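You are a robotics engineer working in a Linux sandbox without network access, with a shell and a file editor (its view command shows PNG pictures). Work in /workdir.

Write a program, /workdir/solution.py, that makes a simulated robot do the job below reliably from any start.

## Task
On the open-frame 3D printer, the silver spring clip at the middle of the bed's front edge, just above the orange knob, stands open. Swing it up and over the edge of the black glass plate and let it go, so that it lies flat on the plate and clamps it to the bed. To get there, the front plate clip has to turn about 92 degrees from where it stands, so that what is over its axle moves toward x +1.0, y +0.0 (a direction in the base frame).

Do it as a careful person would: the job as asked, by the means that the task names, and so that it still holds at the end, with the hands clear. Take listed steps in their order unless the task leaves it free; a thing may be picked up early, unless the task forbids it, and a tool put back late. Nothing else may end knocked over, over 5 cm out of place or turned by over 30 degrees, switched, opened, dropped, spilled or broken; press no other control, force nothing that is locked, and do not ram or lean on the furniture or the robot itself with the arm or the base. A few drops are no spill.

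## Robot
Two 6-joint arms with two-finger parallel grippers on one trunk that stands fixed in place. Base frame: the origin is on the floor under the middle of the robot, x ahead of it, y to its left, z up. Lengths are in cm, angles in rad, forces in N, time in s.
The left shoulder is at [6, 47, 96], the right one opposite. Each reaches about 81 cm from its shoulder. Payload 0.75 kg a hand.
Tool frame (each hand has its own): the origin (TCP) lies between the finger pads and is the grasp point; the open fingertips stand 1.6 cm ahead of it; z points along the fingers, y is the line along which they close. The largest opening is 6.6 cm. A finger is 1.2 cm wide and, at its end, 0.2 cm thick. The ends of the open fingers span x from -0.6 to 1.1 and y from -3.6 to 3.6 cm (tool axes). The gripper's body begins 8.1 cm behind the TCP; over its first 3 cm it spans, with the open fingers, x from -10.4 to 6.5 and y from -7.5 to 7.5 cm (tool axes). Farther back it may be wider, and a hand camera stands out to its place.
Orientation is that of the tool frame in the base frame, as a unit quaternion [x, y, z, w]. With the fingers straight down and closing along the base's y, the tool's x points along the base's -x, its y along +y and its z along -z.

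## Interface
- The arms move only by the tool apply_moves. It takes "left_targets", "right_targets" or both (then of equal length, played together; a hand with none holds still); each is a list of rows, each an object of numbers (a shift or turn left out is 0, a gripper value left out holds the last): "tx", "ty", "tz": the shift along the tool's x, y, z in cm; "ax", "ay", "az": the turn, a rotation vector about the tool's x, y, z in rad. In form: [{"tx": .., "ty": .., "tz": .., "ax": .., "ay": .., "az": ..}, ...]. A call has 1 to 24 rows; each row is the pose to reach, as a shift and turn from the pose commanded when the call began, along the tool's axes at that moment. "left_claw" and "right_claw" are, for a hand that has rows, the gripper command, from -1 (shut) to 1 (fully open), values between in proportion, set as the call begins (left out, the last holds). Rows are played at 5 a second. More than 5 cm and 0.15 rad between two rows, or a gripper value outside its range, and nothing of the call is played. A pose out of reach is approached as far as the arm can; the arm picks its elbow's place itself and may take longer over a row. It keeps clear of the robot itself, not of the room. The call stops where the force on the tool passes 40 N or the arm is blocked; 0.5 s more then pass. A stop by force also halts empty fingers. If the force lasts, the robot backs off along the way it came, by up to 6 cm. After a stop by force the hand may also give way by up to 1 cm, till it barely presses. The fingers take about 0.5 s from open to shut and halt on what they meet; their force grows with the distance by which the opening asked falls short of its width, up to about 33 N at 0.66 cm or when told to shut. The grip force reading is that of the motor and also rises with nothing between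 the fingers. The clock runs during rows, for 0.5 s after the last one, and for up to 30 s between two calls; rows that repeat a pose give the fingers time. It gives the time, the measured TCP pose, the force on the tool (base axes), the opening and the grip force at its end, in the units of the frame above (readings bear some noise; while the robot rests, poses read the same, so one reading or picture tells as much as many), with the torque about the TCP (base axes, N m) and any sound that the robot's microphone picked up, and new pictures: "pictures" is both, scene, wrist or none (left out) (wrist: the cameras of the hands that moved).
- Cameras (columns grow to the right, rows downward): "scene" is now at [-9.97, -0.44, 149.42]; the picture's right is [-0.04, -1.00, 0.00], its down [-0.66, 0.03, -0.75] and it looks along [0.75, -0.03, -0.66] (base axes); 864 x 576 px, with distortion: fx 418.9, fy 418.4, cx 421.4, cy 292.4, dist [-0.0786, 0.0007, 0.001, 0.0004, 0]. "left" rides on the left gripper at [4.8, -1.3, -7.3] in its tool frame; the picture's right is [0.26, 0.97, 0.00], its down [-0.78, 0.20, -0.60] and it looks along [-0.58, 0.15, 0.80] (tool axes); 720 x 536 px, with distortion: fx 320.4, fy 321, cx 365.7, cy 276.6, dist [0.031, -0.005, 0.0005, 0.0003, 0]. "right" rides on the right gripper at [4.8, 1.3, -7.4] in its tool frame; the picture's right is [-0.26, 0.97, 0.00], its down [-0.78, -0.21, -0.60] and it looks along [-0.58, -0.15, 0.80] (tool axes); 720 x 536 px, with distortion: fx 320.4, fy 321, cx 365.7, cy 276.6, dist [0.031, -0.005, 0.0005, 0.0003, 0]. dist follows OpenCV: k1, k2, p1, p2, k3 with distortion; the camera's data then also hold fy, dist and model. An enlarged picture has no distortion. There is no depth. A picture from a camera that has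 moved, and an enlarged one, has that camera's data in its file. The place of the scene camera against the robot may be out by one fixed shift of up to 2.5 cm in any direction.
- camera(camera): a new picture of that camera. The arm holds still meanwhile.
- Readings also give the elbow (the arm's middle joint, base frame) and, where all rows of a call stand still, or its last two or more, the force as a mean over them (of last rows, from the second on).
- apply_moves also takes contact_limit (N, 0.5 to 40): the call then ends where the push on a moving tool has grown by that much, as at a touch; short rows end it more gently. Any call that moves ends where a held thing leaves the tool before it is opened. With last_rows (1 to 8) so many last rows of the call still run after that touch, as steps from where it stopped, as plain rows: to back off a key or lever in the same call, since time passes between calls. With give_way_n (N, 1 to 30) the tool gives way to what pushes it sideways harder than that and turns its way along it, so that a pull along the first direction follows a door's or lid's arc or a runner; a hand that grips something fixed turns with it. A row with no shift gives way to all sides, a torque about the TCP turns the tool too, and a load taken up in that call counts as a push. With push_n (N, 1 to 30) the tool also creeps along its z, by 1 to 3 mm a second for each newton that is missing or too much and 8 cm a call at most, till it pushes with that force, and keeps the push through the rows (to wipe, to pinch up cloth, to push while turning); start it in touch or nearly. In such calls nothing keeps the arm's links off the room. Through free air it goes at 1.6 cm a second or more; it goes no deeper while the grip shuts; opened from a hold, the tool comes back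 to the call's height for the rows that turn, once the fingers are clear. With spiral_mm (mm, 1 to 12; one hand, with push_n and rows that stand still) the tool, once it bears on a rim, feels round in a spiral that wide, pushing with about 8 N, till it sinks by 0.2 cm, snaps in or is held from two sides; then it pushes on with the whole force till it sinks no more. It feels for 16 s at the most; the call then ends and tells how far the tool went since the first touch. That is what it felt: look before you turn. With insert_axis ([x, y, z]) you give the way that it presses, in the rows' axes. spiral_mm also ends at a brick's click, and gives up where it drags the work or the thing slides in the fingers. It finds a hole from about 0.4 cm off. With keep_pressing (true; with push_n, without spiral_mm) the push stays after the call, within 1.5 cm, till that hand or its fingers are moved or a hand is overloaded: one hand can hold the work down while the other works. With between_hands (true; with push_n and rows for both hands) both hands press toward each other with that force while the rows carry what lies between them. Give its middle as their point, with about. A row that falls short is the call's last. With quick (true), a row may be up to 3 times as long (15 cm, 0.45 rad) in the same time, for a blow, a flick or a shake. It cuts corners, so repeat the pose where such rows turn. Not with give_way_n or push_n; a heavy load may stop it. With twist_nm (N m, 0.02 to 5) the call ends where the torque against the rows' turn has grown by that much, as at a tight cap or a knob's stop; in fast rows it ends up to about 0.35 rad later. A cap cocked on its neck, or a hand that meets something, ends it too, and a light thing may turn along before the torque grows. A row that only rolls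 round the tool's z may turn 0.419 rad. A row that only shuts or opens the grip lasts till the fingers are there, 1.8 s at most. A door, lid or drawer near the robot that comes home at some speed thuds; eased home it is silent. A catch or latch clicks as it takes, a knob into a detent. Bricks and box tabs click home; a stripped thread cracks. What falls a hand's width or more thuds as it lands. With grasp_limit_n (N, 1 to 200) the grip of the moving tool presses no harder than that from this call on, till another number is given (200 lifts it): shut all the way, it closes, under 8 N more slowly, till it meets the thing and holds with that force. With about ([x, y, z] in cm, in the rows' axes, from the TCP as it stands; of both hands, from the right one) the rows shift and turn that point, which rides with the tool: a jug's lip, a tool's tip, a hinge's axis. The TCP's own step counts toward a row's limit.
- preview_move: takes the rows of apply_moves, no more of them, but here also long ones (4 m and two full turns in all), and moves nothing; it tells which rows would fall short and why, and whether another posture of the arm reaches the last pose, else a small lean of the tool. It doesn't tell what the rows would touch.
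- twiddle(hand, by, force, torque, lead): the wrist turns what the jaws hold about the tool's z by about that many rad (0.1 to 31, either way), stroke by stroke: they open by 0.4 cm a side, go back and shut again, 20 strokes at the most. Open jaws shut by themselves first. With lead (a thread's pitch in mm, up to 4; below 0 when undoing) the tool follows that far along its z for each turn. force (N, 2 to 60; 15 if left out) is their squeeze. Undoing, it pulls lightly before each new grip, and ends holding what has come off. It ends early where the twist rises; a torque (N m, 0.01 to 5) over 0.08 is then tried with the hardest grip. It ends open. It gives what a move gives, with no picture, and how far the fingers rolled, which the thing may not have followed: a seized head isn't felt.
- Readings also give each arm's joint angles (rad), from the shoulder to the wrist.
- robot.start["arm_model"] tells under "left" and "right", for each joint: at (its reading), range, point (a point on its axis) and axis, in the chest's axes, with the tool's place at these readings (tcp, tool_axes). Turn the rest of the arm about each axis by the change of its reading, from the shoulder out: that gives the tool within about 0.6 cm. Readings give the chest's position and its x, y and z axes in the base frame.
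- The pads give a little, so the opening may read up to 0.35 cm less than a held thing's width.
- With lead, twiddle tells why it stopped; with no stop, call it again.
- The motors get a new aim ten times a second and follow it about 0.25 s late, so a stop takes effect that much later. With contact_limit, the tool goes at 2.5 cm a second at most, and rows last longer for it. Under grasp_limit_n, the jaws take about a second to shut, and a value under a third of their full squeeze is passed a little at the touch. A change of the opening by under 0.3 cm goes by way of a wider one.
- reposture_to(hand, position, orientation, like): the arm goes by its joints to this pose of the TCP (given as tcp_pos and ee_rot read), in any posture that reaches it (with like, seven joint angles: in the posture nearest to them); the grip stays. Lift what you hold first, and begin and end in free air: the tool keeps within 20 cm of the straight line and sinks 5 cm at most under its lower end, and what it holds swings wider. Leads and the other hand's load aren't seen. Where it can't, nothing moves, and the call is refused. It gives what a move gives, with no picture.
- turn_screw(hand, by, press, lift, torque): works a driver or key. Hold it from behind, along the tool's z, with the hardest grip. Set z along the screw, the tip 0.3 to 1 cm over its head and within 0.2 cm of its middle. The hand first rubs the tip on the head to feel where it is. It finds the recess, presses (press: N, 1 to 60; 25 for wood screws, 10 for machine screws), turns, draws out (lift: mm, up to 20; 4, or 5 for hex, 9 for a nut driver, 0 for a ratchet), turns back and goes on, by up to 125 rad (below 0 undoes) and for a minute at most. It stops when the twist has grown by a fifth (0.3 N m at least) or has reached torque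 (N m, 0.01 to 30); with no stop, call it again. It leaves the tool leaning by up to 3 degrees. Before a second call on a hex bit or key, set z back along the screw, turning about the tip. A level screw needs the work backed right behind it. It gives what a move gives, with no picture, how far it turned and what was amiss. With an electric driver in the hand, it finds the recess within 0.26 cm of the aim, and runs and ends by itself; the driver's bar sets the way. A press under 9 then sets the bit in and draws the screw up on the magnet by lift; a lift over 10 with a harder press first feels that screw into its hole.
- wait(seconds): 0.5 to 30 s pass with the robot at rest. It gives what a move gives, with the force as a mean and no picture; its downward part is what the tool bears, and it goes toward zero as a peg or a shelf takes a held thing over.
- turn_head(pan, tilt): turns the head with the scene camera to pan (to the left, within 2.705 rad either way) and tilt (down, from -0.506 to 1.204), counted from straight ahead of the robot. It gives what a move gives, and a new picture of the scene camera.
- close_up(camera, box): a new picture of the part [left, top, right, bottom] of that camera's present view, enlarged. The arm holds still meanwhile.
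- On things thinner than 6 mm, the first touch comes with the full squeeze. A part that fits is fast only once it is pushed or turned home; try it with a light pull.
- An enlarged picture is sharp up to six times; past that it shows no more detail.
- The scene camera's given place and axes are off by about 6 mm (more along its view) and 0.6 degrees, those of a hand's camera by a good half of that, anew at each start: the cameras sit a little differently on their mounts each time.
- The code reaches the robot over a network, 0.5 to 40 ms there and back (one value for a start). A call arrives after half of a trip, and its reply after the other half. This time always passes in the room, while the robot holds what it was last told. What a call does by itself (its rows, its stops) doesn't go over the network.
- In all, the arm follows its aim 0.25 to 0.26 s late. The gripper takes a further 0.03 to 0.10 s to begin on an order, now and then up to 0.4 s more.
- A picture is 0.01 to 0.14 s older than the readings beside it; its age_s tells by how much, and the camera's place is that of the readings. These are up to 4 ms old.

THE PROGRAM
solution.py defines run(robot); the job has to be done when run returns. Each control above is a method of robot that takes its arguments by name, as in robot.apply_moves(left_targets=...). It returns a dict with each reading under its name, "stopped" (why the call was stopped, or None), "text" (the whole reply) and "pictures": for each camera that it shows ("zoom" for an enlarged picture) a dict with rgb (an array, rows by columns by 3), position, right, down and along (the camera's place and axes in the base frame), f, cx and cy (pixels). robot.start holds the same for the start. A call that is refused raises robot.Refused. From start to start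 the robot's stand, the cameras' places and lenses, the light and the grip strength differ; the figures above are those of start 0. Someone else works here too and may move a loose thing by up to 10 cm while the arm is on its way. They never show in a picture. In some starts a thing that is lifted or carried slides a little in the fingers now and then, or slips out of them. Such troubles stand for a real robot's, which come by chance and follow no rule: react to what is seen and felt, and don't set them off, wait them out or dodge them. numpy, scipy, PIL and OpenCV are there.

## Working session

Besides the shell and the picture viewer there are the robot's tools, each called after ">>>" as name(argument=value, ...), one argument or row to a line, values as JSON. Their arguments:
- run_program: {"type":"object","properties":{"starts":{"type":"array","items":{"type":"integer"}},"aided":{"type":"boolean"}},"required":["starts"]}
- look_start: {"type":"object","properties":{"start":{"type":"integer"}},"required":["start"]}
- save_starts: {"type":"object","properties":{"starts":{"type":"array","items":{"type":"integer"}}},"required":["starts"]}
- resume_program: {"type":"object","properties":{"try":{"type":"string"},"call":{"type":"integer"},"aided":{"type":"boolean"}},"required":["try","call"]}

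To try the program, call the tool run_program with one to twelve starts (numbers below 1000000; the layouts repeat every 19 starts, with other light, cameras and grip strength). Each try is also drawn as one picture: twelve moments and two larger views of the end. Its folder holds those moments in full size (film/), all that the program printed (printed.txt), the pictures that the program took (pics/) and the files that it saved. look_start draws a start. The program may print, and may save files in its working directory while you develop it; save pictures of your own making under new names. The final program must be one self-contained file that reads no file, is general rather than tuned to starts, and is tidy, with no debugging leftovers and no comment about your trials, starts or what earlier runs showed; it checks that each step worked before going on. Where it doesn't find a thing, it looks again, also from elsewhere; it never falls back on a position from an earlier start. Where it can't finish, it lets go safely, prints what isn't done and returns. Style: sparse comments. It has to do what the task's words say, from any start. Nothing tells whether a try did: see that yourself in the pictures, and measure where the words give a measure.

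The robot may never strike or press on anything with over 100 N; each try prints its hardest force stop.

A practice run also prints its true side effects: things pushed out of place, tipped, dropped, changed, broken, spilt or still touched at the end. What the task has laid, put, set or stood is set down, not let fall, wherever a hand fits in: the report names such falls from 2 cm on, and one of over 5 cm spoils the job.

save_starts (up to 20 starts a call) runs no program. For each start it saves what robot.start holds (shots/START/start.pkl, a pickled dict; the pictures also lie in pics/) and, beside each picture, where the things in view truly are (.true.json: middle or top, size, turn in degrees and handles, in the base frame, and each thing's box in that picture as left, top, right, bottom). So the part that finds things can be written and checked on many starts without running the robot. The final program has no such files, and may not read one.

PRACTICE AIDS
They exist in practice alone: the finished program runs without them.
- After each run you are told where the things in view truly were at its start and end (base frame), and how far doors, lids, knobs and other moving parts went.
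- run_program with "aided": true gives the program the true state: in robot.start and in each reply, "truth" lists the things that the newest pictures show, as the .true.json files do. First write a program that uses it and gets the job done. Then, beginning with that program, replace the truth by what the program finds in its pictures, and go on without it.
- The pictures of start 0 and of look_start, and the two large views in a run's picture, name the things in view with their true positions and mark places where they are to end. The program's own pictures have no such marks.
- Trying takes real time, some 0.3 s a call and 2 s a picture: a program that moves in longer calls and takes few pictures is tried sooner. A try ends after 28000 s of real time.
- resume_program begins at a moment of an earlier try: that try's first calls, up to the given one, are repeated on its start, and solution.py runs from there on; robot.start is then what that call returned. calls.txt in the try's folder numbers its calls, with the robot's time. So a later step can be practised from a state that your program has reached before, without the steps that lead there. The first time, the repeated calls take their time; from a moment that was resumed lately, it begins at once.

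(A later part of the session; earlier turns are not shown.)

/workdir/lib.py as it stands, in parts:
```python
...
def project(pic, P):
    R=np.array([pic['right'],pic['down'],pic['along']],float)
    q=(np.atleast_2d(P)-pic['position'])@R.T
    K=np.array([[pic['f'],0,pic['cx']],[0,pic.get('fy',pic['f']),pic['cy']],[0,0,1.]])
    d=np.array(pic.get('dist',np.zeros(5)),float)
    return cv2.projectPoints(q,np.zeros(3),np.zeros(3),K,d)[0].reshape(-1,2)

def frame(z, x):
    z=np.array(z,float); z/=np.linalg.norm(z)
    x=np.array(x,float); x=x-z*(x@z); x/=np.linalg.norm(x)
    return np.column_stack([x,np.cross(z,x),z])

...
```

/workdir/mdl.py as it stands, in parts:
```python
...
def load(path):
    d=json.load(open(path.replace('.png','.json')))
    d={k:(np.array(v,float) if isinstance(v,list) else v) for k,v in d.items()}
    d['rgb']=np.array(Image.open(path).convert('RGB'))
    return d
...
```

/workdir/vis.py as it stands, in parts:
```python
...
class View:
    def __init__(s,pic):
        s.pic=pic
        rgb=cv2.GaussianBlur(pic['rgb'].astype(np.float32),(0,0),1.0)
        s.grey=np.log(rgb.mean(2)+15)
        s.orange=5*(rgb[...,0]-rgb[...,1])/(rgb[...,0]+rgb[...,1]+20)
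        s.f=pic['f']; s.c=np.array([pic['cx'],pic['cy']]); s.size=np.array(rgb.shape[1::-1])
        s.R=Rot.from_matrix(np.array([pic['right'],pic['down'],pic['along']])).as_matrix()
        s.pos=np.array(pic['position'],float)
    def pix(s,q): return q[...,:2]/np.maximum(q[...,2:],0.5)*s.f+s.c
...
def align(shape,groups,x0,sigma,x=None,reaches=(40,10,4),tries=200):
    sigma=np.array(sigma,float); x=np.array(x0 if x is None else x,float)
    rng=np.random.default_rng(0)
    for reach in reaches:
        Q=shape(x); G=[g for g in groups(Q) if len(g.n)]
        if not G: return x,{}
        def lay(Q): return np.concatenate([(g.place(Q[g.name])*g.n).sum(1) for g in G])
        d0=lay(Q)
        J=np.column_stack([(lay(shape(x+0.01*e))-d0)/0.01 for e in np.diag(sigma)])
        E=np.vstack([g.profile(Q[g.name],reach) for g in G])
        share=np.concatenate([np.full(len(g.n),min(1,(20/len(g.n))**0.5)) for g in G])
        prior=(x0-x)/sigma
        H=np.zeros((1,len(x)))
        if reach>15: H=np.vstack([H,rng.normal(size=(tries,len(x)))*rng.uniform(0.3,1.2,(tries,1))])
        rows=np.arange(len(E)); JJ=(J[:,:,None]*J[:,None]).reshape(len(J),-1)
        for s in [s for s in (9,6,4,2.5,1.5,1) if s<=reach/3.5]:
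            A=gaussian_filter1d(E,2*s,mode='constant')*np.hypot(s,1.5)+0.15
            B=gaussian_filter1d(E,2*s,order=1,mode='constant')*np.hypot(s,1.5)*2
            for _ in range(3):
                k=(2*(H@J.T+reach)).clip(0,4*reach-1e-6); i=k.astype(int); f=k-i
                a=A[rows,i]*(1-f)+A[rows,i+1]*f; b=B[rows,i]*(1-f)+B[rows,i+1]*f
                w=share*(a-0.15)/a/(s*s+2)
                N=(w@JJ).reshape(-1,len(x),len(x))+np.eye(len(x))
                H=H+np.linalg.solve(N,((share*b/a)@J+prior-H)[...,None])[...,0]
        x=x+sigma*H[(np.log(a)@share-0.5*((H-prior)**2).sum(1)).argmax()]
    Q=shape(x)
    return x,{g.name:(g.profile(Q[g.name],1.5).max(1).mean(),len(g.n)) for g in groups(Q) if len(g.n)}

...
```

View /workdir/m1.png

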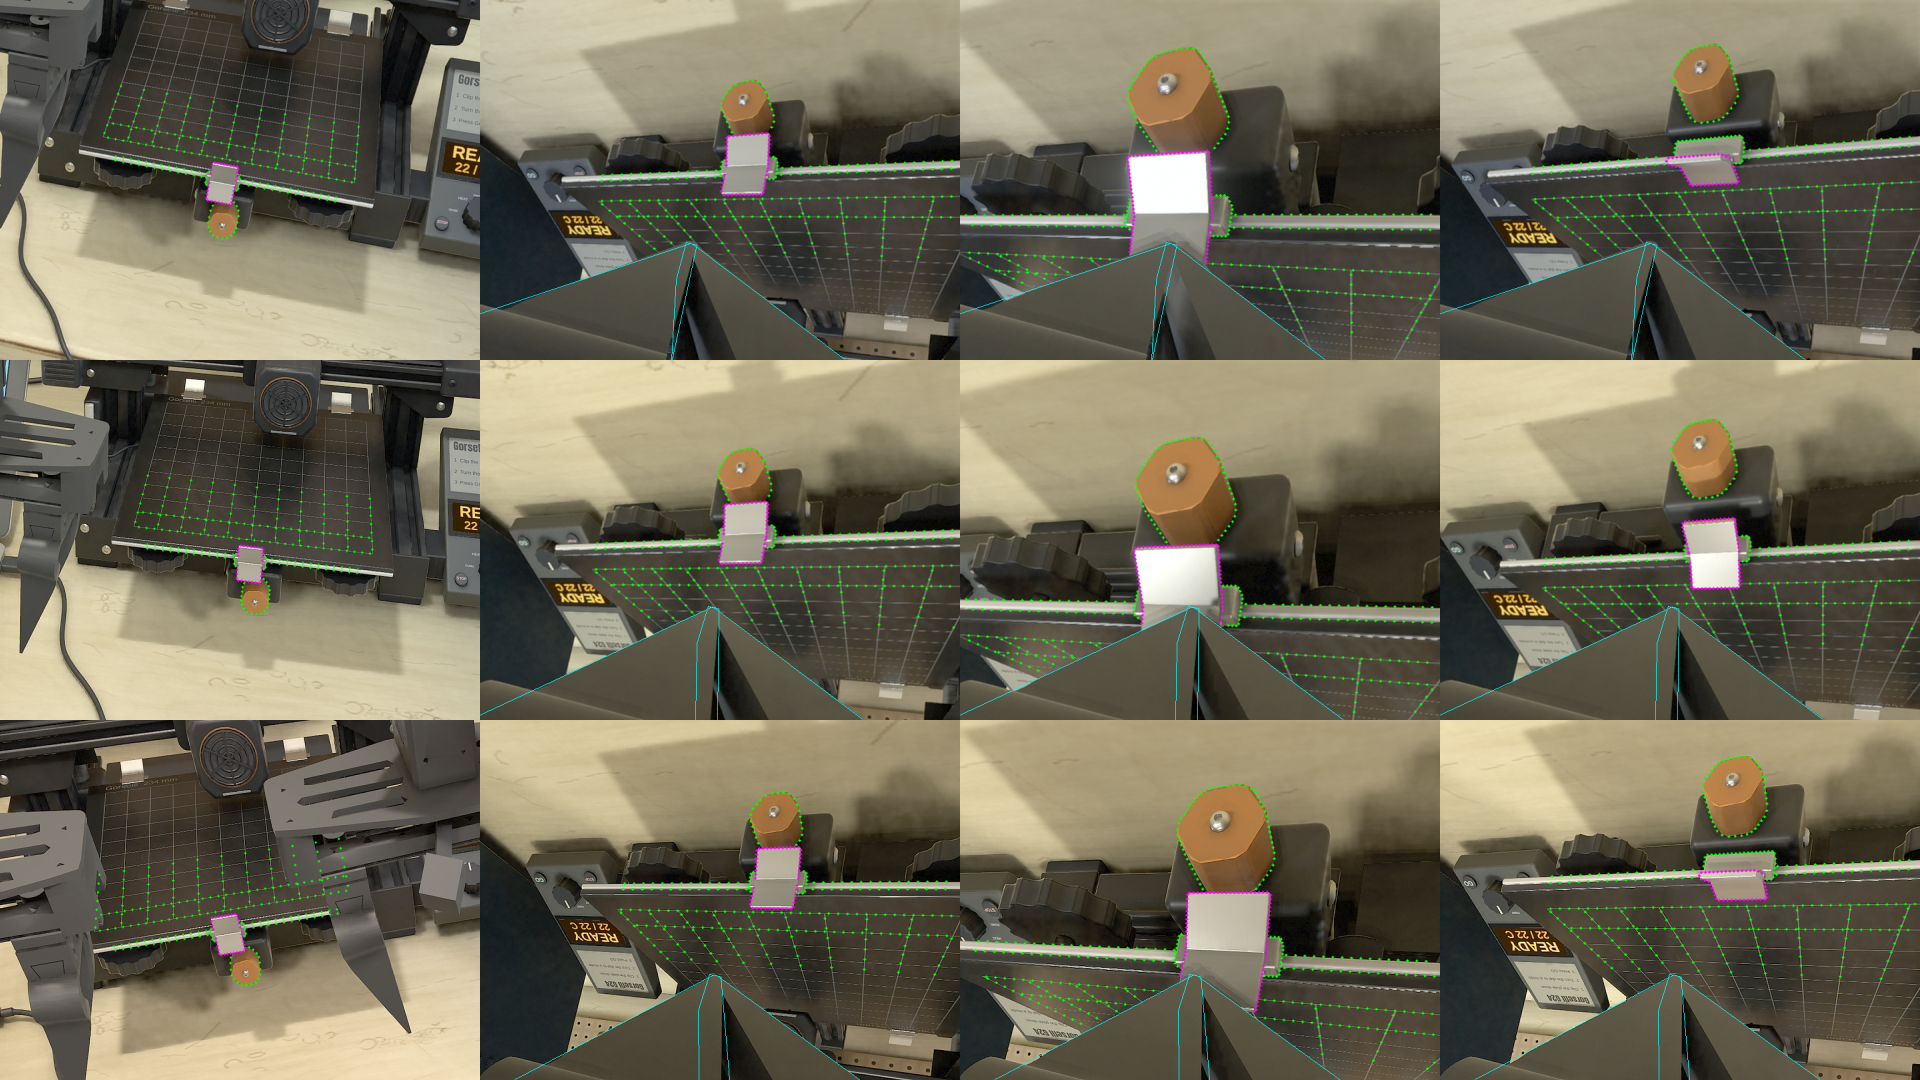

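View /workdir/m2.png

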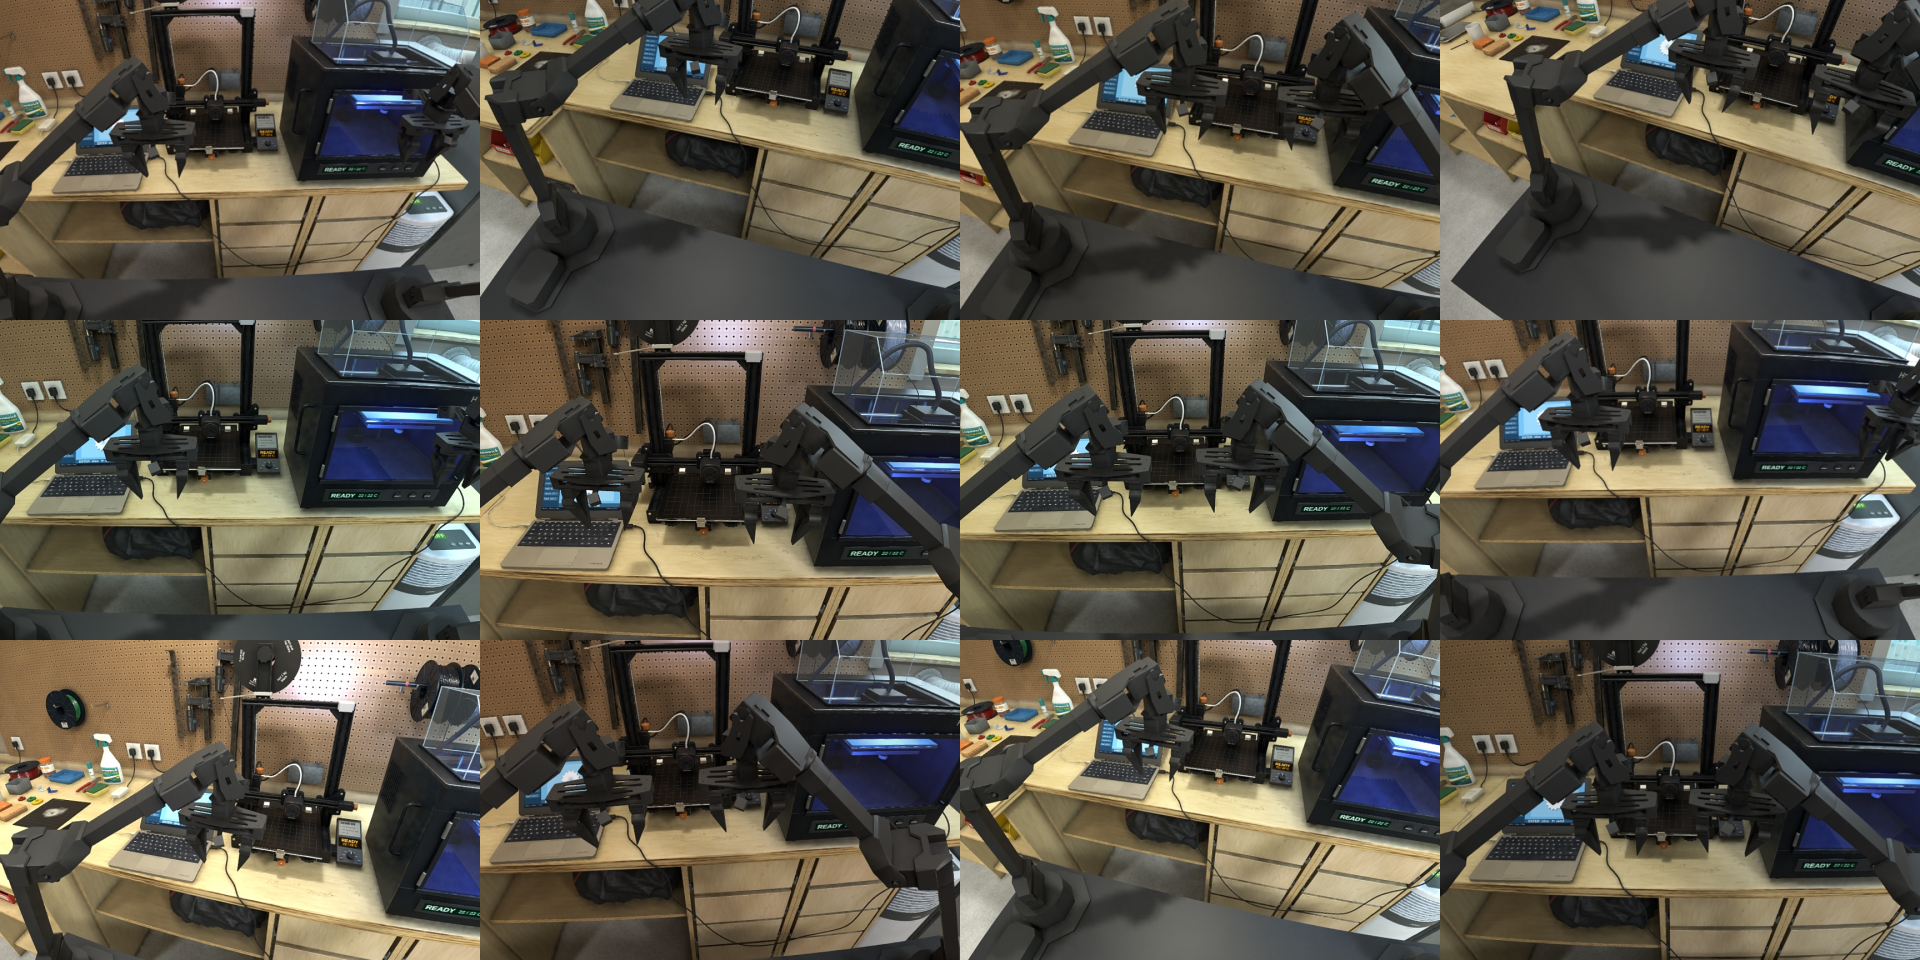

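```bash
cd /workdir && cat > core.py <<'E'
"""Closes the printer's front plate clip with the shut fingertips of the left hand.

An edge model of the clip, the knob and the plate is fitted to the pictures. The fingertips are
located in the same hand camera, so the push is steered by sight, not by the arm's readings.
"""
from collections import namedtuple

import cv2
import numpy as np
from scipy.ndimage import gaussian_filter1d, map_coordinates
from scipy.spatial.transform import Rotation

# Clip frame: origin in the middle of the axle, axes like the base's. Lengths in cm.
# The clip's angle is in degrees above the plate.
KNOB = np.array([0.3, -0.6, -3.6])
PUSH_POINT = np.array([0.74, 0.0, 0.35])
FLAT = 7.0
STROKE = 23.0

# Tool frame.
TIP = np.array([0.51, 0.0, 1.6])
GAP_OPEN, GAP_SHUT = 6.81, -0.26

FINGER_BOX = [190, 110, 550, 378]
WORK_BOX = [190, 0, 570, 283]

# slide: how far the bed has run back from the knob, which sits on the printer's frame.
Clip = namedtuple("Clip", "axle axes angle slide")


class Trouble(Exception):
    """A step did not work."""


# ---------------------------------------------------------------- shapes

def turn(vector):
    return Rotation.from_rotvec(vector).as_matrix()


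def swing(angle):
    return turn([0, -np.radians(angle), 0])


def aim(pitch, yaw):
    """Tool axes with the fingers pitched down and the camera below them."""
    return Rotation.from_euler("ZY", [yaw, 90 + pitch], degrees=True).as_matrix()


def cuboid(xs, ys, zs):
    return np.array([(x, y, z) for x in xs for y in ys for z in zs], float)


TAB = cuboid((-1.556, 0), (-0.994, 0.994), (-0.2, 0)) @ swing(-26.8).T + [-0.011, 0, 0.314]
LEAF = cuboid((-0.1, 1.197), (-0.994, 0.994), (0.231, 0.394))
BRACKET = cuboid((-0.308, 0.277), (-1.292, 1.292), (-0.661, 0.099))
HEXAGON = np.array([(x, -0.608 + 1.156 * np.cos(a), -3.462 + 1.156 * np.sin(a))
                    for x in (-0.703, 0.935)
                    for a in np.radians(np.add.outer(60 * np.arange(6), [-9.8, 9.8]).ravel())])
RIM = np.array([(0.389, y, z) for z in (-0.521, -0.179) for y in (-9, 9)])
GRID = np.array([(x, 0.093 + y, 0.187) for y in range(-10, 11, 2) for x in (1.99, 9.99)]
                + [(x, y, 0.187) for x in (1.99, 3.99) for y in (-10, 10)])


def printer_parts(clip):
    hinge = swing(clip.angle).T
    parts = dict(leaf=LEAF @ hinge, tab=TAB @ hinge, bracket=BRACKET, rim=RIM, grid=GRID,
                 knob=HEXAGON - [clip.slide, 0, 0])
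    return {name: points @ clip.axes.T + clip.axle for name, points in parts.items()}


def finger(side, gap, length):
    """Corners of a finger's tapered end; the first four are those of its tip."""
    return np.array([(x, side * (gap / 2 + y), TIP[2] - back)
                     for back in (0, length)
                     for x in (TIP[0] + 0.2 * back, -TIP[0] - 0.346 * back)
                     for y in (0.09 * back, 0.167 + 0.447 * back)])


# ---------------------------------------------------------------- edge fitting

class View:
    """A picture with its camera's data."""

    def __init__(self, picture):
        rgb = cv2.GaussianBlur(picture["rgb"].astype(np.float32), (0, 0), 1.0)
        self.grey = np.log(rgb.mean(2) + 15)
        self.orange = 5 * (rgb[..., 0] - rgb[..., 1]) / (rgb[..., 0] + rgb[..., 1] + 20)
        self.size = np.array(rgb.shape[1::-1])
        self.f = picture["f"]
        self.centre = np.array([picture["cx"], picture["cy"]])
        self.position = np.array(picture["position"], float)
        axes = np.column_stack([picture[key] for key in ("right", "down", "along")])
        self.axes = Rotation.from_matrix(axes).as_matrix()

    def to_camera(self, points):
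        return (points - self.position) @ self.axes

    def to_base(self, points):
        return points @ self.axes.T + self.position

    def pixels(self, seen):
        return seen[..., :2] / np.maximum(seen[..., 2:], 0.5) * self.f + self.centre


def outline(pixels):
    hull = cv2.convexHull(pixels.astype(np.float32), returnPoints=False).ravel()
    return np.c_[hull, np.roll(hull, -1)]


def normals(directions):
    length = np.maximum(np.linalg.norm(directions, axis=1, keepdims=True), 1e-9)
    return np.c_[directions[:, 1], -directions[:, 0]] / length


def inside(points, corners, margin):
    first, second = corners[outline(corners).T]
    outward = normals(second - first)
    return (points @ outward.T - (first * outward).sum(1)).max(1) < margin


class Edges:
    """Sample points along the visible edges of a part whose corners are given in camera axes.

    kind: "step" is brighter inside, "any" is a step either way, "line" is a thin bright line.
    """

    def __init__(self, view, image, kind, corners, pairs, covers, spacing):
        self.view, self.image, self.kind = view, image, kind
        pixels = view.pixels(corners)
        pairs = np.array(pairs, int).reshape(-1, 2)
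        lengths = np.linalg.norm(pixels[pairs[:, 1]] - pixels[pairs[:, 0]], axis=1)
        counts = np.minimum(lengths / spacing + 0.3, 100).astype(int)
        ends = np.repeat(pairs, counts, axis=0)
        share = np.concatenate([np.zeros(0)] + [(np.arange(n) + 0.5) / n for n in counts if n])
        first, second = pixels[ends.T]
        points = first + (second - first) * share[:, None]
        shown = ((points > 8) & (points < view.size - 8)).all(1)
        for cover, margin in covers:
            shown &= ~inside(points, cover, margin)
        near, far = np.maximum(corners[ends.T, 2], 0.5)
        self.share = (share * near / (share * near + (1 - share) * far))[shown, None]
        self.ends = ends[shown]
        self.normals = normals(second - first)[shown]

    def __len__(self):
        return len(self.ends)

    def points(self, corners):
        first, second = corners[self.ends.T]
        return self.view.pixels(first + (second - first) * self.share)

    def evidence(self, corners, reach):
        """How much an edge shows (0 to 1) at each half pixel across each sample point."""
        across = self.normals[:, None] * np.arange(-reach - 3, reach + 3.01, 0.5)[:, None]
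        points = self.points(corners)
        profile = 0
        for offset in (-3, 0, 3):
            at = (points + offset * normals(self.normals))[:, None] + across
            profile += map_coordinates(self.image, at.T[::-1], order=1, mode="nearest").T / 3
        if self.kind == "line":
            contrast = (profile[:, 6:-6] - np.maximum(profile[:, :-12], profile[:, 12:])) / 0.08
        else:
            contrast = (profile[:, 3:-9] - profile[:, 9:-3]) / 0.24
        if self.kind == "any":
            contrast = np.maximum(contrast, -0.6 * contrast)
        power = contrast.clip(0) ** 2
        return power / (power + 1)


def align(shape, edges_of, sigma, reaches):
    """Finds the parameters, 0 give or take sigma, that lay shape(x) on the pictures' edges.

    Returns them with the evidence at the sample points of each part.
    """
    sigma = np.array(sigma, float)
    size = len(sigma)
    x = np.zeros(size)
    random = np.random.default_rng(0)
    for reach in reaches:
        parts = shape(x)
        edges = {name: e for name, e in edges_of(parts).items() if len(e)}
        if not edges:
            return x, {}

        def offsets(parts):
            return np.concatenate([(e.points(parts[name]) * e.normals).sum(1)
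                                   for name, e in edges.items()])

        slope = np.column_stack([offsets(shape(x + 0.01 * step)) for step in np.diag(sigma)])
        slope = (slope - offsets(parts)[:, None]) / 0.01
        squares = (slope[:, :, None] * slope[:, None]).reshape(len(slope), -1)
        evidence = np.vstack([e.evidence(parts[name], reach) for name, e in edges.items()])
        weight = np.concatenate([np.full(len(e), min(1, (20 / len(e)) ** 0.5))
                                 for e in edges.values()])
        rows = np.arange(len(evidence))
        prior = -x / sigma
        trials = np.zeros((1, size))
        if reach == reaches[0]:
            scatter = random.normal(size=(200, size)) * random.uniform(0.3, 1.2, (200, 1))
            trials = np.vstack([trials, scatter])
        for blur in [b for b in (14, 9, 6, 4, 2.5, 1.5, 1) if b <= reach / 3.5]:
            value, rise = (gaussian_filter1d(evidence, 2 * blur, order=order, mode="constant")
                           * np.hypot(blur, 1.5) for order in (0, 1))
            for _ in range(3):
                column = (2 * (trials @ slope.T + reach)).clip(0, 4 * reach - 1e-6)
                index, part = column.astype(int), column % 1
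                found, pull = (a[rows, index] * (1 - part) + a[rows, index + 1] * part
                               for a in (value, rise))
                trust = weight / (found + 0.15)
                normal = ((trust * found / (blur ** 2 + 2)) @ squares).reshape(-1, size, size)
                push = (2 * trust * pull) @ slope + prior - trials
                trials = trials + np.linalg.solve(normal + np.eye(size), push[..., None])[..., 0]
        merit = np.log(found + 0.15) @ weight - 0.5 * ((trials - prior) ** 2).sum(1)
        x = x + sigma * trials[merit.argmax()]
    parts = shape(x)
    return x, {name: e.evidence(parts[name], 1.5).max(1)
               for name, e in edges_of(parts).items() if len(e)}


# ---------------------------------------------------------------- seeing the clip and the fingers

def orange_knobs(view, speck):
    """Pixel and rough camera-frame place of each orange blob that is shaped like the knob."""
    corners = (HEXAGON - KNOB) @ view.axes
    found = []
    for level in np.median(view.orange) + np.array([0.55, 0.8, 0.35]):
        blobs = cv2.morphologyEx((view.orange > level).astype(np.uint8), cv2.MORPH_OPEN,
                                 np.ones((speck, speck), np.uint8))
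        for contour in cv2.findContours(blobs, cv2.RETR_LIST, cv2.CHAIN_APPROX_SIMPLE)[0]:
            hull = cv2.convexHull(contour)
            area = cv2.contourArea(hull)
            sides = cv2.minAreaRect(hull)[1]
            if area < 15 or cv2.contourArea(contour) < 0.75 * area or max(sides) > 1.8 * min(sides):
                continue
            moments = cv2.moments(hull)
            pixel = np.array([moments["m10"], moments["m01"]]) / area
            if any(np.linalg.norm(pixel - other) < 0.3 * min(sides) for other, _ in found):
                continue
            place = 20 * np.append((pixel - view.centre) / view.f, 1)
            for _ in range(3):
                drawn = cv2.convexHull(view.pixels(corners + place).astype(np.float32))
                place = place * np.sqrt(cv2.contourArea(drawn) / area)
            found.append((pixel, place))
    return found


def printer_edges(view, parts, fingers):
    pixels = {name: view.pixels(corners) for name, corners in parts.items()}

    def edges(name, image, kind, pairs, behind, margin, spacing):
        covers = [(f, 6) for f in fingers] + [(pixels[other], margin) for other in behind]
        pairs = outline(pixels[name]) if pairs is None else pairs
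        return Edges(view, image, kind, parts[name], pairs, covers, spacing)

    rim = pixels["rim"]
    flipped = normals(rim[1:2] - rim[0])[0] @ (rim[2] - rim[0]) > 0
    rim_pairs = [(1, 0), (2, 3)] if flipped else [(0, 1), (3, 2)]
    clip = ("leaf", "tab")
    return dict(leaf=edges("leaf", view.grey, "any", None, ["tab"], 1, 6),
                tab=edges("tab", view.grey, "any", None, ["leaf"], 1, 6),
                bracket=edges("bracket", view.grey, "any", None, clip, 3, 6),
                knob=edges("knob", view.orange, "step", None, clip, 3, 8),
                rim=edges("rim", view.grey, "step", rim_pairs, clip + ("bracket",), 3, 14),
                grid=edges("grid", view.grey, "line", np.arange(len(GRID)), clip, 3, 14))


def fit_clip(view, guess, tilt, fingers):
    """Refines a guess. Returns a score and the clip, or None where the picture disagrees."""
    knob = guess.axle + guess.axes @ KNOB

    def varied(x):
        axes = turn(x[:3]) @ guess.axes
        return Clip(knob + x[3:6] - axes @ KNOB, axes, guess.angle + x[6], guess.slide + x[7])

    def shape(x):
        return {name: view.to_camera(p) for name, p in printer_parts(varied(x)).items()}

    shift = 0.03 * np.linalg.norm(knob - view.position)
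    x, evidence = align(shape, lambda parts: printer_edges(view, parts, fingers),
                        [tilt] * 3 + [shift] * 3 + [7, 0.2], (40, 10, 4))
    evidence["clip"] = np.concatenate([evidence.get(name, []) for name in ("leaf", "tab")])
    checked = [evidence.get(name, []) for name in ("clip", "knob", "rim", "grid")]
    if any(len(e) < 5 or e.mean() < 0.5 for e in checked):
        return None
    support = [e.mean() for e in checked]
    if np.mean(support) < 0.7:
        return None
    return sum(support) + support[0], varied(x)


def see_clip(view, tilt, known=None, fingers=()):
    """The clip as it best fits the picture, tried from the last sighting and from orange blobs."""
    axes, slide = (known.axes, known.slide) if known else (np.eye(3), 0.0)
    knobs = [view.to_base(place) for _, place in orange_knobs(view, 5) if 4 < place[2] < 130]
    axles = [knob - axes @ (KNOB - [slide, 0, 0]) for knob in knobs]
    if known:
        axles = [known.axle] + sorted(axles, key=lambda a: np.linalg.norm(a - known.axle))
    fits = [fit_clip(view, Clip(axle, axes, angle, slide), tilt, fingers)
            for axle in axles[:3] for angle in (92, 74, 56, 38, 19, 0)]
    fits = [fit for fit in fits if fit and -10 < fit[1].angle < 105]
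    return max(fits, key=lambda fit: fit[0])[1] if fits else None


def see_fingers(opened, shut, axes, origin):
    """Corrects the tool's axes and origin in the hand camera's frame from the fingers' outlines."""
    shots = {(gap, side): view for gap, view in ((GAP_OPEN, opened), (GAP_SHUT, shut))
             for side in (-1, 1)}

    def shape(x):
        return {(gap, side): (finger(side, gap, 3.5) @ axes.T + origin + x[3:]) @ turn(x[:3]).T
                for gap, side in shots}

    def edges_of(parts):
        edges = {}
        for key, view in shots.items():
            pairs = [(i, j) for i, j in outline(view.pixels(parts[key]))
                     if (min(i, j) < 4 if view is opened else {i, j} == {1, 5})]
            edges[key] = Edges(view, -view.grey, "step", parts[key], pairs, [], 8)
        return edges

    x, evidence = align(shape, edges_of, [0.008] * 3 + [0.4] * 3, (70, 14, 4))
    if len(evidence) < 4 or min(e.mean() for e in evidence.values()) < 0.6:
        return None
    return turn(x[:3]) @ axes, turn(x[:3]) @ (origin + x[3:])
E
cat > t3.py <<'E'
from core import *
import core,pickle,glob,time,lib
print(np.abs(aim(45,-30)-lib.aim(45,-30)).max())
runs=sorted(glob.glob('runs/007_start*')); cal=pickle.load(open('fba.pkl','rb'))
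oa=core.align; last={}
def al(*a):
    x,e=oa(*a); last['e']=e; return x,e
core.align=al
for k,r in enumerate(runs):
    d=pickle.load(open(r+'/data.pkl','rb')); c=cal[k]
    vo,vs=View(d[1]['pic']),View(d[2]['pic']); x=d[2]
    p=np.array(x['r']['left_tcp_pos']); R=Rotation.from_quat(x['r']['left_ee_rot']).as_matrix()
    Rt,tt=vs.axes.T@R,vs.to_camera(p)
    t0=time.time(); m=see_fingers(vo,vs,Rt,tt)
    ref=turn(c[:3])@(Rt@TIP+tt+c[3:])
    print(r[-7:],np.round(m[0]@TIP+m[1]-ref,3),[round(e.mean(),2) for e in last['e'].values()],round(time.time()-t0,2))
    known=None; out=[]
    for i,x in enumerate(d):
        if x['tag']=='shut': continue
        v=View(x['pic']); head=x['tag'][:4]=='head'
        F=[] if head else [v.pixels(finger(s,GAP_OPEN if i==1 else GAP_SHUT,6)@m[0].T+m[1]) for s in (-1,1)]
        t0=time.time()
        cl=see_clip(v,0.015 if head else 0.06,None if head else known,F)
        if cl is None: out.append('%d:none'%i); continue
        known=cl
        out.append('%d:%.0f/%.0f'%(i,cl.angle,x['th']))
    print('   ',' '.join(out),round(time.time()-t0,2))
E
python3 t3.py
cat > t4.py <<'E'
from core import *
import pickle,json,lib
for k in range(19):
    s=pickle.load(open(f'shots/{k}/start.pkl','rb'))
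    import glob
    tj=[t for f in glob.glob(f'shots/{k}/**/*scene*.true.json',recursive=True) for t in (lambda j:j if isinstance(j,list) else j.get('things',j))(json.load(open(f)))]
    P=np.array(next(t for t in tj if t['name']=='front plate clip')['pivot'])
    o=[]
    for cam in ('scene','left'):
        v=View(s['pictures'][cam]); K=orange_knobs(v,2)
        u=lib.project(s['pictures'][cam],P+KNOB)[0]
        B=[v.to_base(q) for _,q in K]
        K2=[(p,b) for (p,q),b in zip(K,B) if np.linalg.norm(b-[6,47,96])<110 and b[0]>20]
        j=min(K2,key=lambda a:np.linalg.norm(a[0]-u))
        o.append((cam,len(K),len(K2),round(np.linalg.norm(j[0]-u)),np.round(j[1]-P-KNOB).tolist()))
    print(k,o)
E
python3 t4.py
```

```text
3.3306690738754696e-16
_start1 [-0.011 -0.035 -0.064] [np.float32(0.88), np.float32(0.85), np.float32(0.96), np.float32(0.96)] 0.15
    0:none 1:none 3:none 4:none 5:none 6:none 7:none 8:none 9:36/36 10:-1/-2 11:-1/-2 12:-2/-2 13:-2/-2 14:-1/-2 15:none 0.01
start13 [-0.016  0.02   0.019] [np.float32(0.84), np.float32(0.86), np.float32(0.96), np.float32(0.95)] 0.09
    0:none 1:none 3:none 4:none 5:none 6:none 7:none 8:none 9:none 10:none 11:48/48 12:48/48 13:46/48 14:48/48 15:none 0.26
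start16 [0.029 0.004 0.035] [np.float32(0.81), np.float32(0.87), np.float32(0.96), np.float32(0.96)] 0.06
    0:none 1:none 3:none 4:none 5:none 6:none 7:none 8:none 9:none 10:none 11:none 12:none 13:none 14:none 15:none 0.0
start17 [-0.006  0.004  0.02 ] [np.float32(0.7), np.float32(0.81), np.float32(0.95), np.float32(0.95)] 0.06
    0:none 1:none 3:none 4:none 5:none 6:none 7:none 8:none 9:none 10:none 11:none 12:none 13:none 14:none 15:none 0.0
_start2 [ 0.003 -0.007 -0.029] [np.float32(0.79), np.float32(0.84), np.float32(0.97), np.float32(0.96)] 0.06
    0:none 1:none 3:none 4:none 5:none 6:none 7:none 8:none 9:none 10:none 11:none 12:none 13:none 14:none 15:none 0.28
_start4 [0.013 0.006 0.026] [np.float32(0.84), np.float32(0.87), np.float32(0.96), np.float32(0.9)] 0.07
    0:none 1:none 3:none 4:none 5:none 6:none 7:none 8:none 9:none 10:none 11:none 12:none 13:none 14:none 15:none 0.01
_start8 [-0.002  0.006 -0.001] [np.float32(0.84), np.float32(0.87), np.float32(0.96), np.float32(0.96)] 0.06
    0:none 1:none 3:none 4:none 5:none 6:none 7:none 8:none 9:none 10:none 11:none 12:none 13:-2/-2 14:-1/-2 15:none 0.0
_start9 [-0.011 -0.01  -0.031] [np.float32(0.85), np.float32(0.92), np.float32(0.95), np.float32(0.93)] 0.07
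    0:none 1:none 3:none 4:none 5:none 6:none 7:none 8:none 9:none 10:none 11:41/41 12:-1/-2 13:-1/-2 14:-1/-2 15:none 0.0
0 [('scene', 25, 5, 8, [-0.0, 1.0, -1.0]), ('left', 4, 1, 12, [3.0, 1.0, -2.0])]
1 [('scene', 22, 7, 9, [2.0, 1.0, 0.0]), ('left', 5, 1, 22, [3.0, 1.0, -1.0])]
2 [('scene', 26, 6, 4, [1.0, 1.0, -1.0]), ('left', 6, 1, 10, [22.0, -9.0, -22.0])]Traceback (most recent call last):
  File "/workdir/t4.py", line 14, in <module>
    j=min(K2,key=lambda a:np.linalg.norm(a[0]-u))
ValueError: min() iterable argument is empty
```

```bash
cd /workdir && python3 - <<'E'
s=open('core.py').read()
s=s.replace("""            if area < 15 or cv2.contourArea(contour) < 0.75 * area or max(sides) > 1.8 * min(sides):
""","""            filled = -cv2.contourArea(contour, oriented=True)  # below zero for a hole
            if area < 15 or filled < 0.75 * area or max(sides) > 1.8 * min(sides):
""")
open('core.py','w').write(s)
s=open('t4.py').read()
s=s.replace("        j=min(","        if not K2: o.append((cam,None)); continue\n        j=min(")
open('t4.py','w').write(s)
E
sed -i 's/round(e.mean(),2)/round(float(e.mean()),2)/' t3.py; python3 t3.py; python3 t4.py
```

```text
3.3306690738754696e-16
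_start1 [-0.011 -0.035 -0.064] [0.88, 0.85, 0.96, 0.96] 0.07
    0:89/92 1:73/92 3:90/92 4:86/92 5:88/92 6:88/92 7:77/80 8:60/60 9:36/36 10:-1/-2 11:-1/-2 12:-2/-2 13:-2/-2 14:-1/-2 15:-1/-2 0.45
start13 [-0.016  0.02   0.019] [0.84, 0.86, 0.96, 0.95] 0.06
    0:91/92 1:75/92 3:89/92 4:83/92 5:88/92 6:88/92 7:74/74 8:47/48 9:47/48 10:48/48 11:48/48 12:48/48 13:46/48 14:48/48 15:43/48 0.59
start16 [0.029 0.004 0.035] [0.81, 0.87, 0.96, 0.96] 0.06
    0:88/92 1:92/92 3:91/92 4:90/92 5:90/92 6:90/92 7:89/92 8:84/85 9:61/61 10:48/49 11:-2/-2 12:-2/-2 13:-2/-2 14:-2/-2 15:-1/-2 0.38
start17 [-0.006  0.004  0.02 ] [0.7, 0.81, 0.95, 0.95] 0.06
    0:90/92 1:81/92 3:92/92 4:90/92 5:91/92 6:91/92 7:91/92 8:80/81 9:63/63 10:44/44 11:-2/-2 12:-1/-2 13:-1/-2 14:-1/-2 15:-1/-2 0.49
_start2 [ 0.003 -0.007 -0.029] [0.79, 0.84, 0.97, 0.96] 0.07
    0:89/92 1:82/92 3:92/92 4:89/92 5:91/92 6:90/92 7:80/83 8:58/58 9:47/47 10:47/47 11:47/47 12:47/47 13:47/46 14:46/46 15:44/46 0.61
_start4 [0.013 0.006 0.026] [0.84, 0.87, 0.96, 0.9] 0.06
    0:88/92 1:83/92 3:91/92 4:92/92 5:92/92 6:90/92 7:66/66 8:45/46 9:45/46 10:46/46 11:46/47 12:46/47 13:46/47 14:47/47 15:43/47 0.45
_start8 [-0.002  0.006 -0.001] [0.84, 0.87, 0.96, 0.96] 0.06
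    0:90/92 1:75/92 3:92/92 4:89/92 5:89/92 6:89/92 7:71/73 8:46/46 9:-2/-2 10:-2/-2 11:-2/-2 12:-2/-2 13:-2/-2 14:-1/-2 15:9/-2 0.45
_start9 [-0.011 -0.01  -0.031] [0.85, 0.92, 0.95, 0.93] 0.06
    0:90/92 1:74/92 3:91/92 4:92/92 5:90/92 6:87/92 7:91/92 8:90/92 9:68/69 10:63/63 11:41/41 12:-1/-2 13:-1/-2 14:-1/-2 15:-1/-2 0.44
0 [('scene', 10, 3, 8, [-0.0, 1.0, -1.0]), ('left', 3, 1, 12, [3.0, 1.0, -2.0])]
1 [('scene', 15, 5, 9, [2.0, 1.0, 0.0]), ('left', 4, 1, 22, [3.0, 1.0, -1.0])]
2 [('scene', 12, 4, 4, [1.0, 1.0, -1.0]), ('left', 2, 1, 10, [22.0, -9.0, -22.0])]
3 [('scene', 14, 6, 4, [3.0, 1.0, -3.0]), ('left', 3, 1, 9, [2.0, -2.0, -2.0])]
4 [('scene', 10, 2, 5, [2.0, -0.0, -2.0]), ('left', 2, 1, 17, [1.0, -2.0, -0.0])]
5 [('scene', 8, 2, 2, [4.0, 0.0, -4.0]), ('left', None)]
6 [('scene', 5, 3, 3, [3.0, 1.0, -2.0]), ('left', 2, 1, 18, [1.0, -1.0, -3.0])]
7 [('scene', 14, 4, 3, [-1.0, -1.0, 1.0]), ('left', 4, 1, 17, [2.0, 1.0, -0.0])]
8 [('scene', 18, 6, 1, [6.0, 0.0, -5.0]), ('left', 2, 1, 11, [19.0, -5.0, -17.0])]
9 [('scene', 6, 2, 2, [1.0, 0.0, -0.0]), ('left', 2, 1, 12, [1.0, -0.0, -3.0])]
10 [('scene', 18, 6, 1, [1.0, 0.0, -1.0]), ('left', 2, 1, 15, [5.0, -4.0, -5.0])]
11 [('scene', 6, 2, 9, [4.0, 1.0, -2.0]), ('left', 3, 1, 10, [3.0, 0.0, -3.0])]
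12 [('scene', 10, 3, 8, [3.0, 0.0, -1.0]), ('left', 2, 1, 153, [9.0, -16.0, 2.0])]
13 [('scene', 16, 3, 7, [9.0, -1.0, -8.0]), ('left', 4, 1, 138, [33.0, 0.0, 1.0])]
14 [('scene', 8, 4, 7, [-1.0, 1.0, 1.0]), ('left', 2, 2, 16, [3.0, -3.0, -3.0])]
15 [('scene', 17, 6, 3, [1.0, 1.0, -0.0]), ('left', 4, 1, 5, [1.0, -0.0, -1.0])]
16 [('scene', 6, 3, 10, [-3.0, 1.0, 1.0]), ('left', 4, 3, 8, [0.0, 1.0, 0.0])]
17 [('scene', 11, 4, 10, [8.0, 2.0, -6.0]), ('left', None)]
18 [('scene', 11, 2, 6, [-1.0, 0.0, -1.0]), ('left', 1, 1, 13, [3.0, -2.0, -3.0])]
```

```bash
cd /workdir && python3 - <<'E'
s=open('core.py').read()
old=s[s.index('def see_clip'):s.index('def see_fingers')]
new='''def see_clip(view, tilt, known=None, fingers=()):
    """The clip as it best fits the picture, tried from the last sighting and from orange blobs."""
    last = known or Clip(None, np.eye(3), OPEN, 0.0)
    knobs = [view.to_base(place) for _, place in orange_knobs(view, 5) if 4 < place[2] < 130]
    axles = [knob - last.axes @ (KNOB - [last.slide, 0, 0]) for knob in knobs]
    if known:
        axles = [known.axle] + sorted(axles, key=lambda axle: np.linalg.norm(axle - known.axle))
    best, best_score = None, 0
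    for axle in axles[:3]:
        for angle in np.linspace(OPEN, 0, 6):
            score, clip = fit_clip(view, last._replace(axle=axle, angle=angle), tilt, fingers)
            score -= min(0.015 * abs(clip.angle - last.angle), 0.15)
            if score > best_score and -10 < clip.angle < 105:
                best, best_score = clip, score
    return best


'''
s=s.replace(old,new)
old=s[s.index('    if any(len(e) < 5 or'):s.index('def see_clip')]
new='''    support = [e.mean() if len(e) >= 5 else 0 for e in checked]
    convincing = min(support) > 0.5 and np.mean(support) > 0.7
    return (sum(support) + support[0] if convincing else 0), varied(x)


'''
s=s.replace(old,new)
s=s.replace('"""Refines a guess. Returns a score and the clip, or None where the picture disagrees."""','"""Refines a guess. Returns a score, 0 where the picture disagrees, and the clip."""')
s=s.replace("FLAT = 7.0\n","OPEN, FLAT = 92.0, 7.0\n")
open('core.py','w').write(s)
s=open('t3.py').read()
s=s.replace("out.append('%d:%.0f/%.0f'%(i,cl.angle,x['th']))","""tip=(v.to_base(m[0]@TIP+m[1])-cl.axle)@cl.axes
        f=next(f for f in fits if f[0]==r and f[1]==i); rt=f[2].T@(m[0]@TIP+m[1]-f[3])
        out.append('%d:%.0f/%.0f'%(i,cl.angle,x['th'])+('' if head else '(%.2f)'%np.linalg.norm(tip-rt)))""").replace("oa=core.align","fits=pickle.load(open('fits.pkl','rb')); oa=core.align")
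open('t3.py','w').write(s)
E
python3 t3.py | grep -v start
```

```text
3.3306690738754696e-16
    0:92/92 1:91/92(0.01) 3:91/92(0.03) 4:88/92(0.03) 5:88/92(0.01) 6:88/92(0.01) 7:77/80(0.01) 8:61/60(0.00) 9:36/36(0.00) 10:-1/-2(0.00) 11:-1/-2(0.00) 12:-2/-2(0.00) 13:-2/-2(6.48) 14:-1/-2(0.00) 15:-0/-2 0.44
    0:91/92 1:91/92(0.01) 3:91/92(0.02) 4:88/92(0.02) 5:88/92(0.03) 6:88/92(0.01) 7:74/74(0.00) 8:47/48(0.00) 9:47/48(0.00) 10:47/48(0.00) 11:48/48(0.14) 12:48/48(1.45) 13:46/48(0.88) 14:46/48(0.04) 15:43/48 0.61
    0:91/92 1:92/92(0.01) 3:91/92(0.02) 4:90/92(0.01) 5:90/92(0.01) 6:90/92(0.01) 7:89/92(0.00) 8:85/85(0.00) 9:61/61(0.00) 10:48/49(0.00) 11:-2/-2(0.00) 12:-2/-2(0.00) 13:-2/-2(10.85) 14:-2/-2(0.00) 15:-1/-2 0.39
    0:92/92 1:91/92(0.00) 3:90/92(0.03) 4:90/92(0.01) 5:91/92(0.00) 6:91/92(0.00) 7:91/92(0.00) 8:83/81(0.00) 9:62/63(0.00) 10:44/44(0.00) 11:-2/-2(0.00) 12:-1/-2(0.00) 13:-1/-2(1.16) 14:-1/-2(0.00) 15:-1/-2 0.58
    0:91/92 1:91/92(0.09) 3:91/92(0.01) 4:92/92(0.00) 5:91/92(0.01) 6:91/92(0.01) 7:84/83(0.01) 8:58/58(0.00) 9:47/47(0.00) 10:47/47(0.00) 11:47/47(0.00) 12:47/47(0.62) 13:47/46(5.48) 14:47/46(0.06) 15:43/46 0.66
    0:91/92 1:92/92(0.01) 3:92/92(0.00) 4:92/92(0.00) 5:92/92(0.00) 6:90/92(0.01) 7:65/66(0.01) 8:45/46(0.00) 9:45/46(0.00) 10:46/46(0.00) 11:46/47(0.62) 12:46/47(1.59) 13:46/47(0.67) 14:46/47(0.02) 15:43/47 0.48
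    0:92/92 1:92/92(0.15) 3:92/92(0.00) 4:91/92(0.00) 5:91/92(0.00) 6:90/92(0.00) 7:71/73(0.00) 8:46/46(0.00) 9:-2/-2(0.00) 10:-2/-2(0.00) 11:-2/-2(0.00) 12:-2/-2(0.00) 13:-2/-2(0.00) 14:-1/-2(0.00) 15:9/-2 0.44
    0:92/92 1:91/92(0.17) 3:91/92(0.01) 4:92/92(0.00) 5:90/92(0.01) 6:91/92(0.01) 7:91/92(0.01) 8:90/92(0.00) 9:68/69(0.01) 10:64/63(0.00) 11:41/41(0.00) 12:-1/-2(0.00) 13:-1/-2(6.56) 14:-1/-2(0.00) 15:-1/-2 0.5
```

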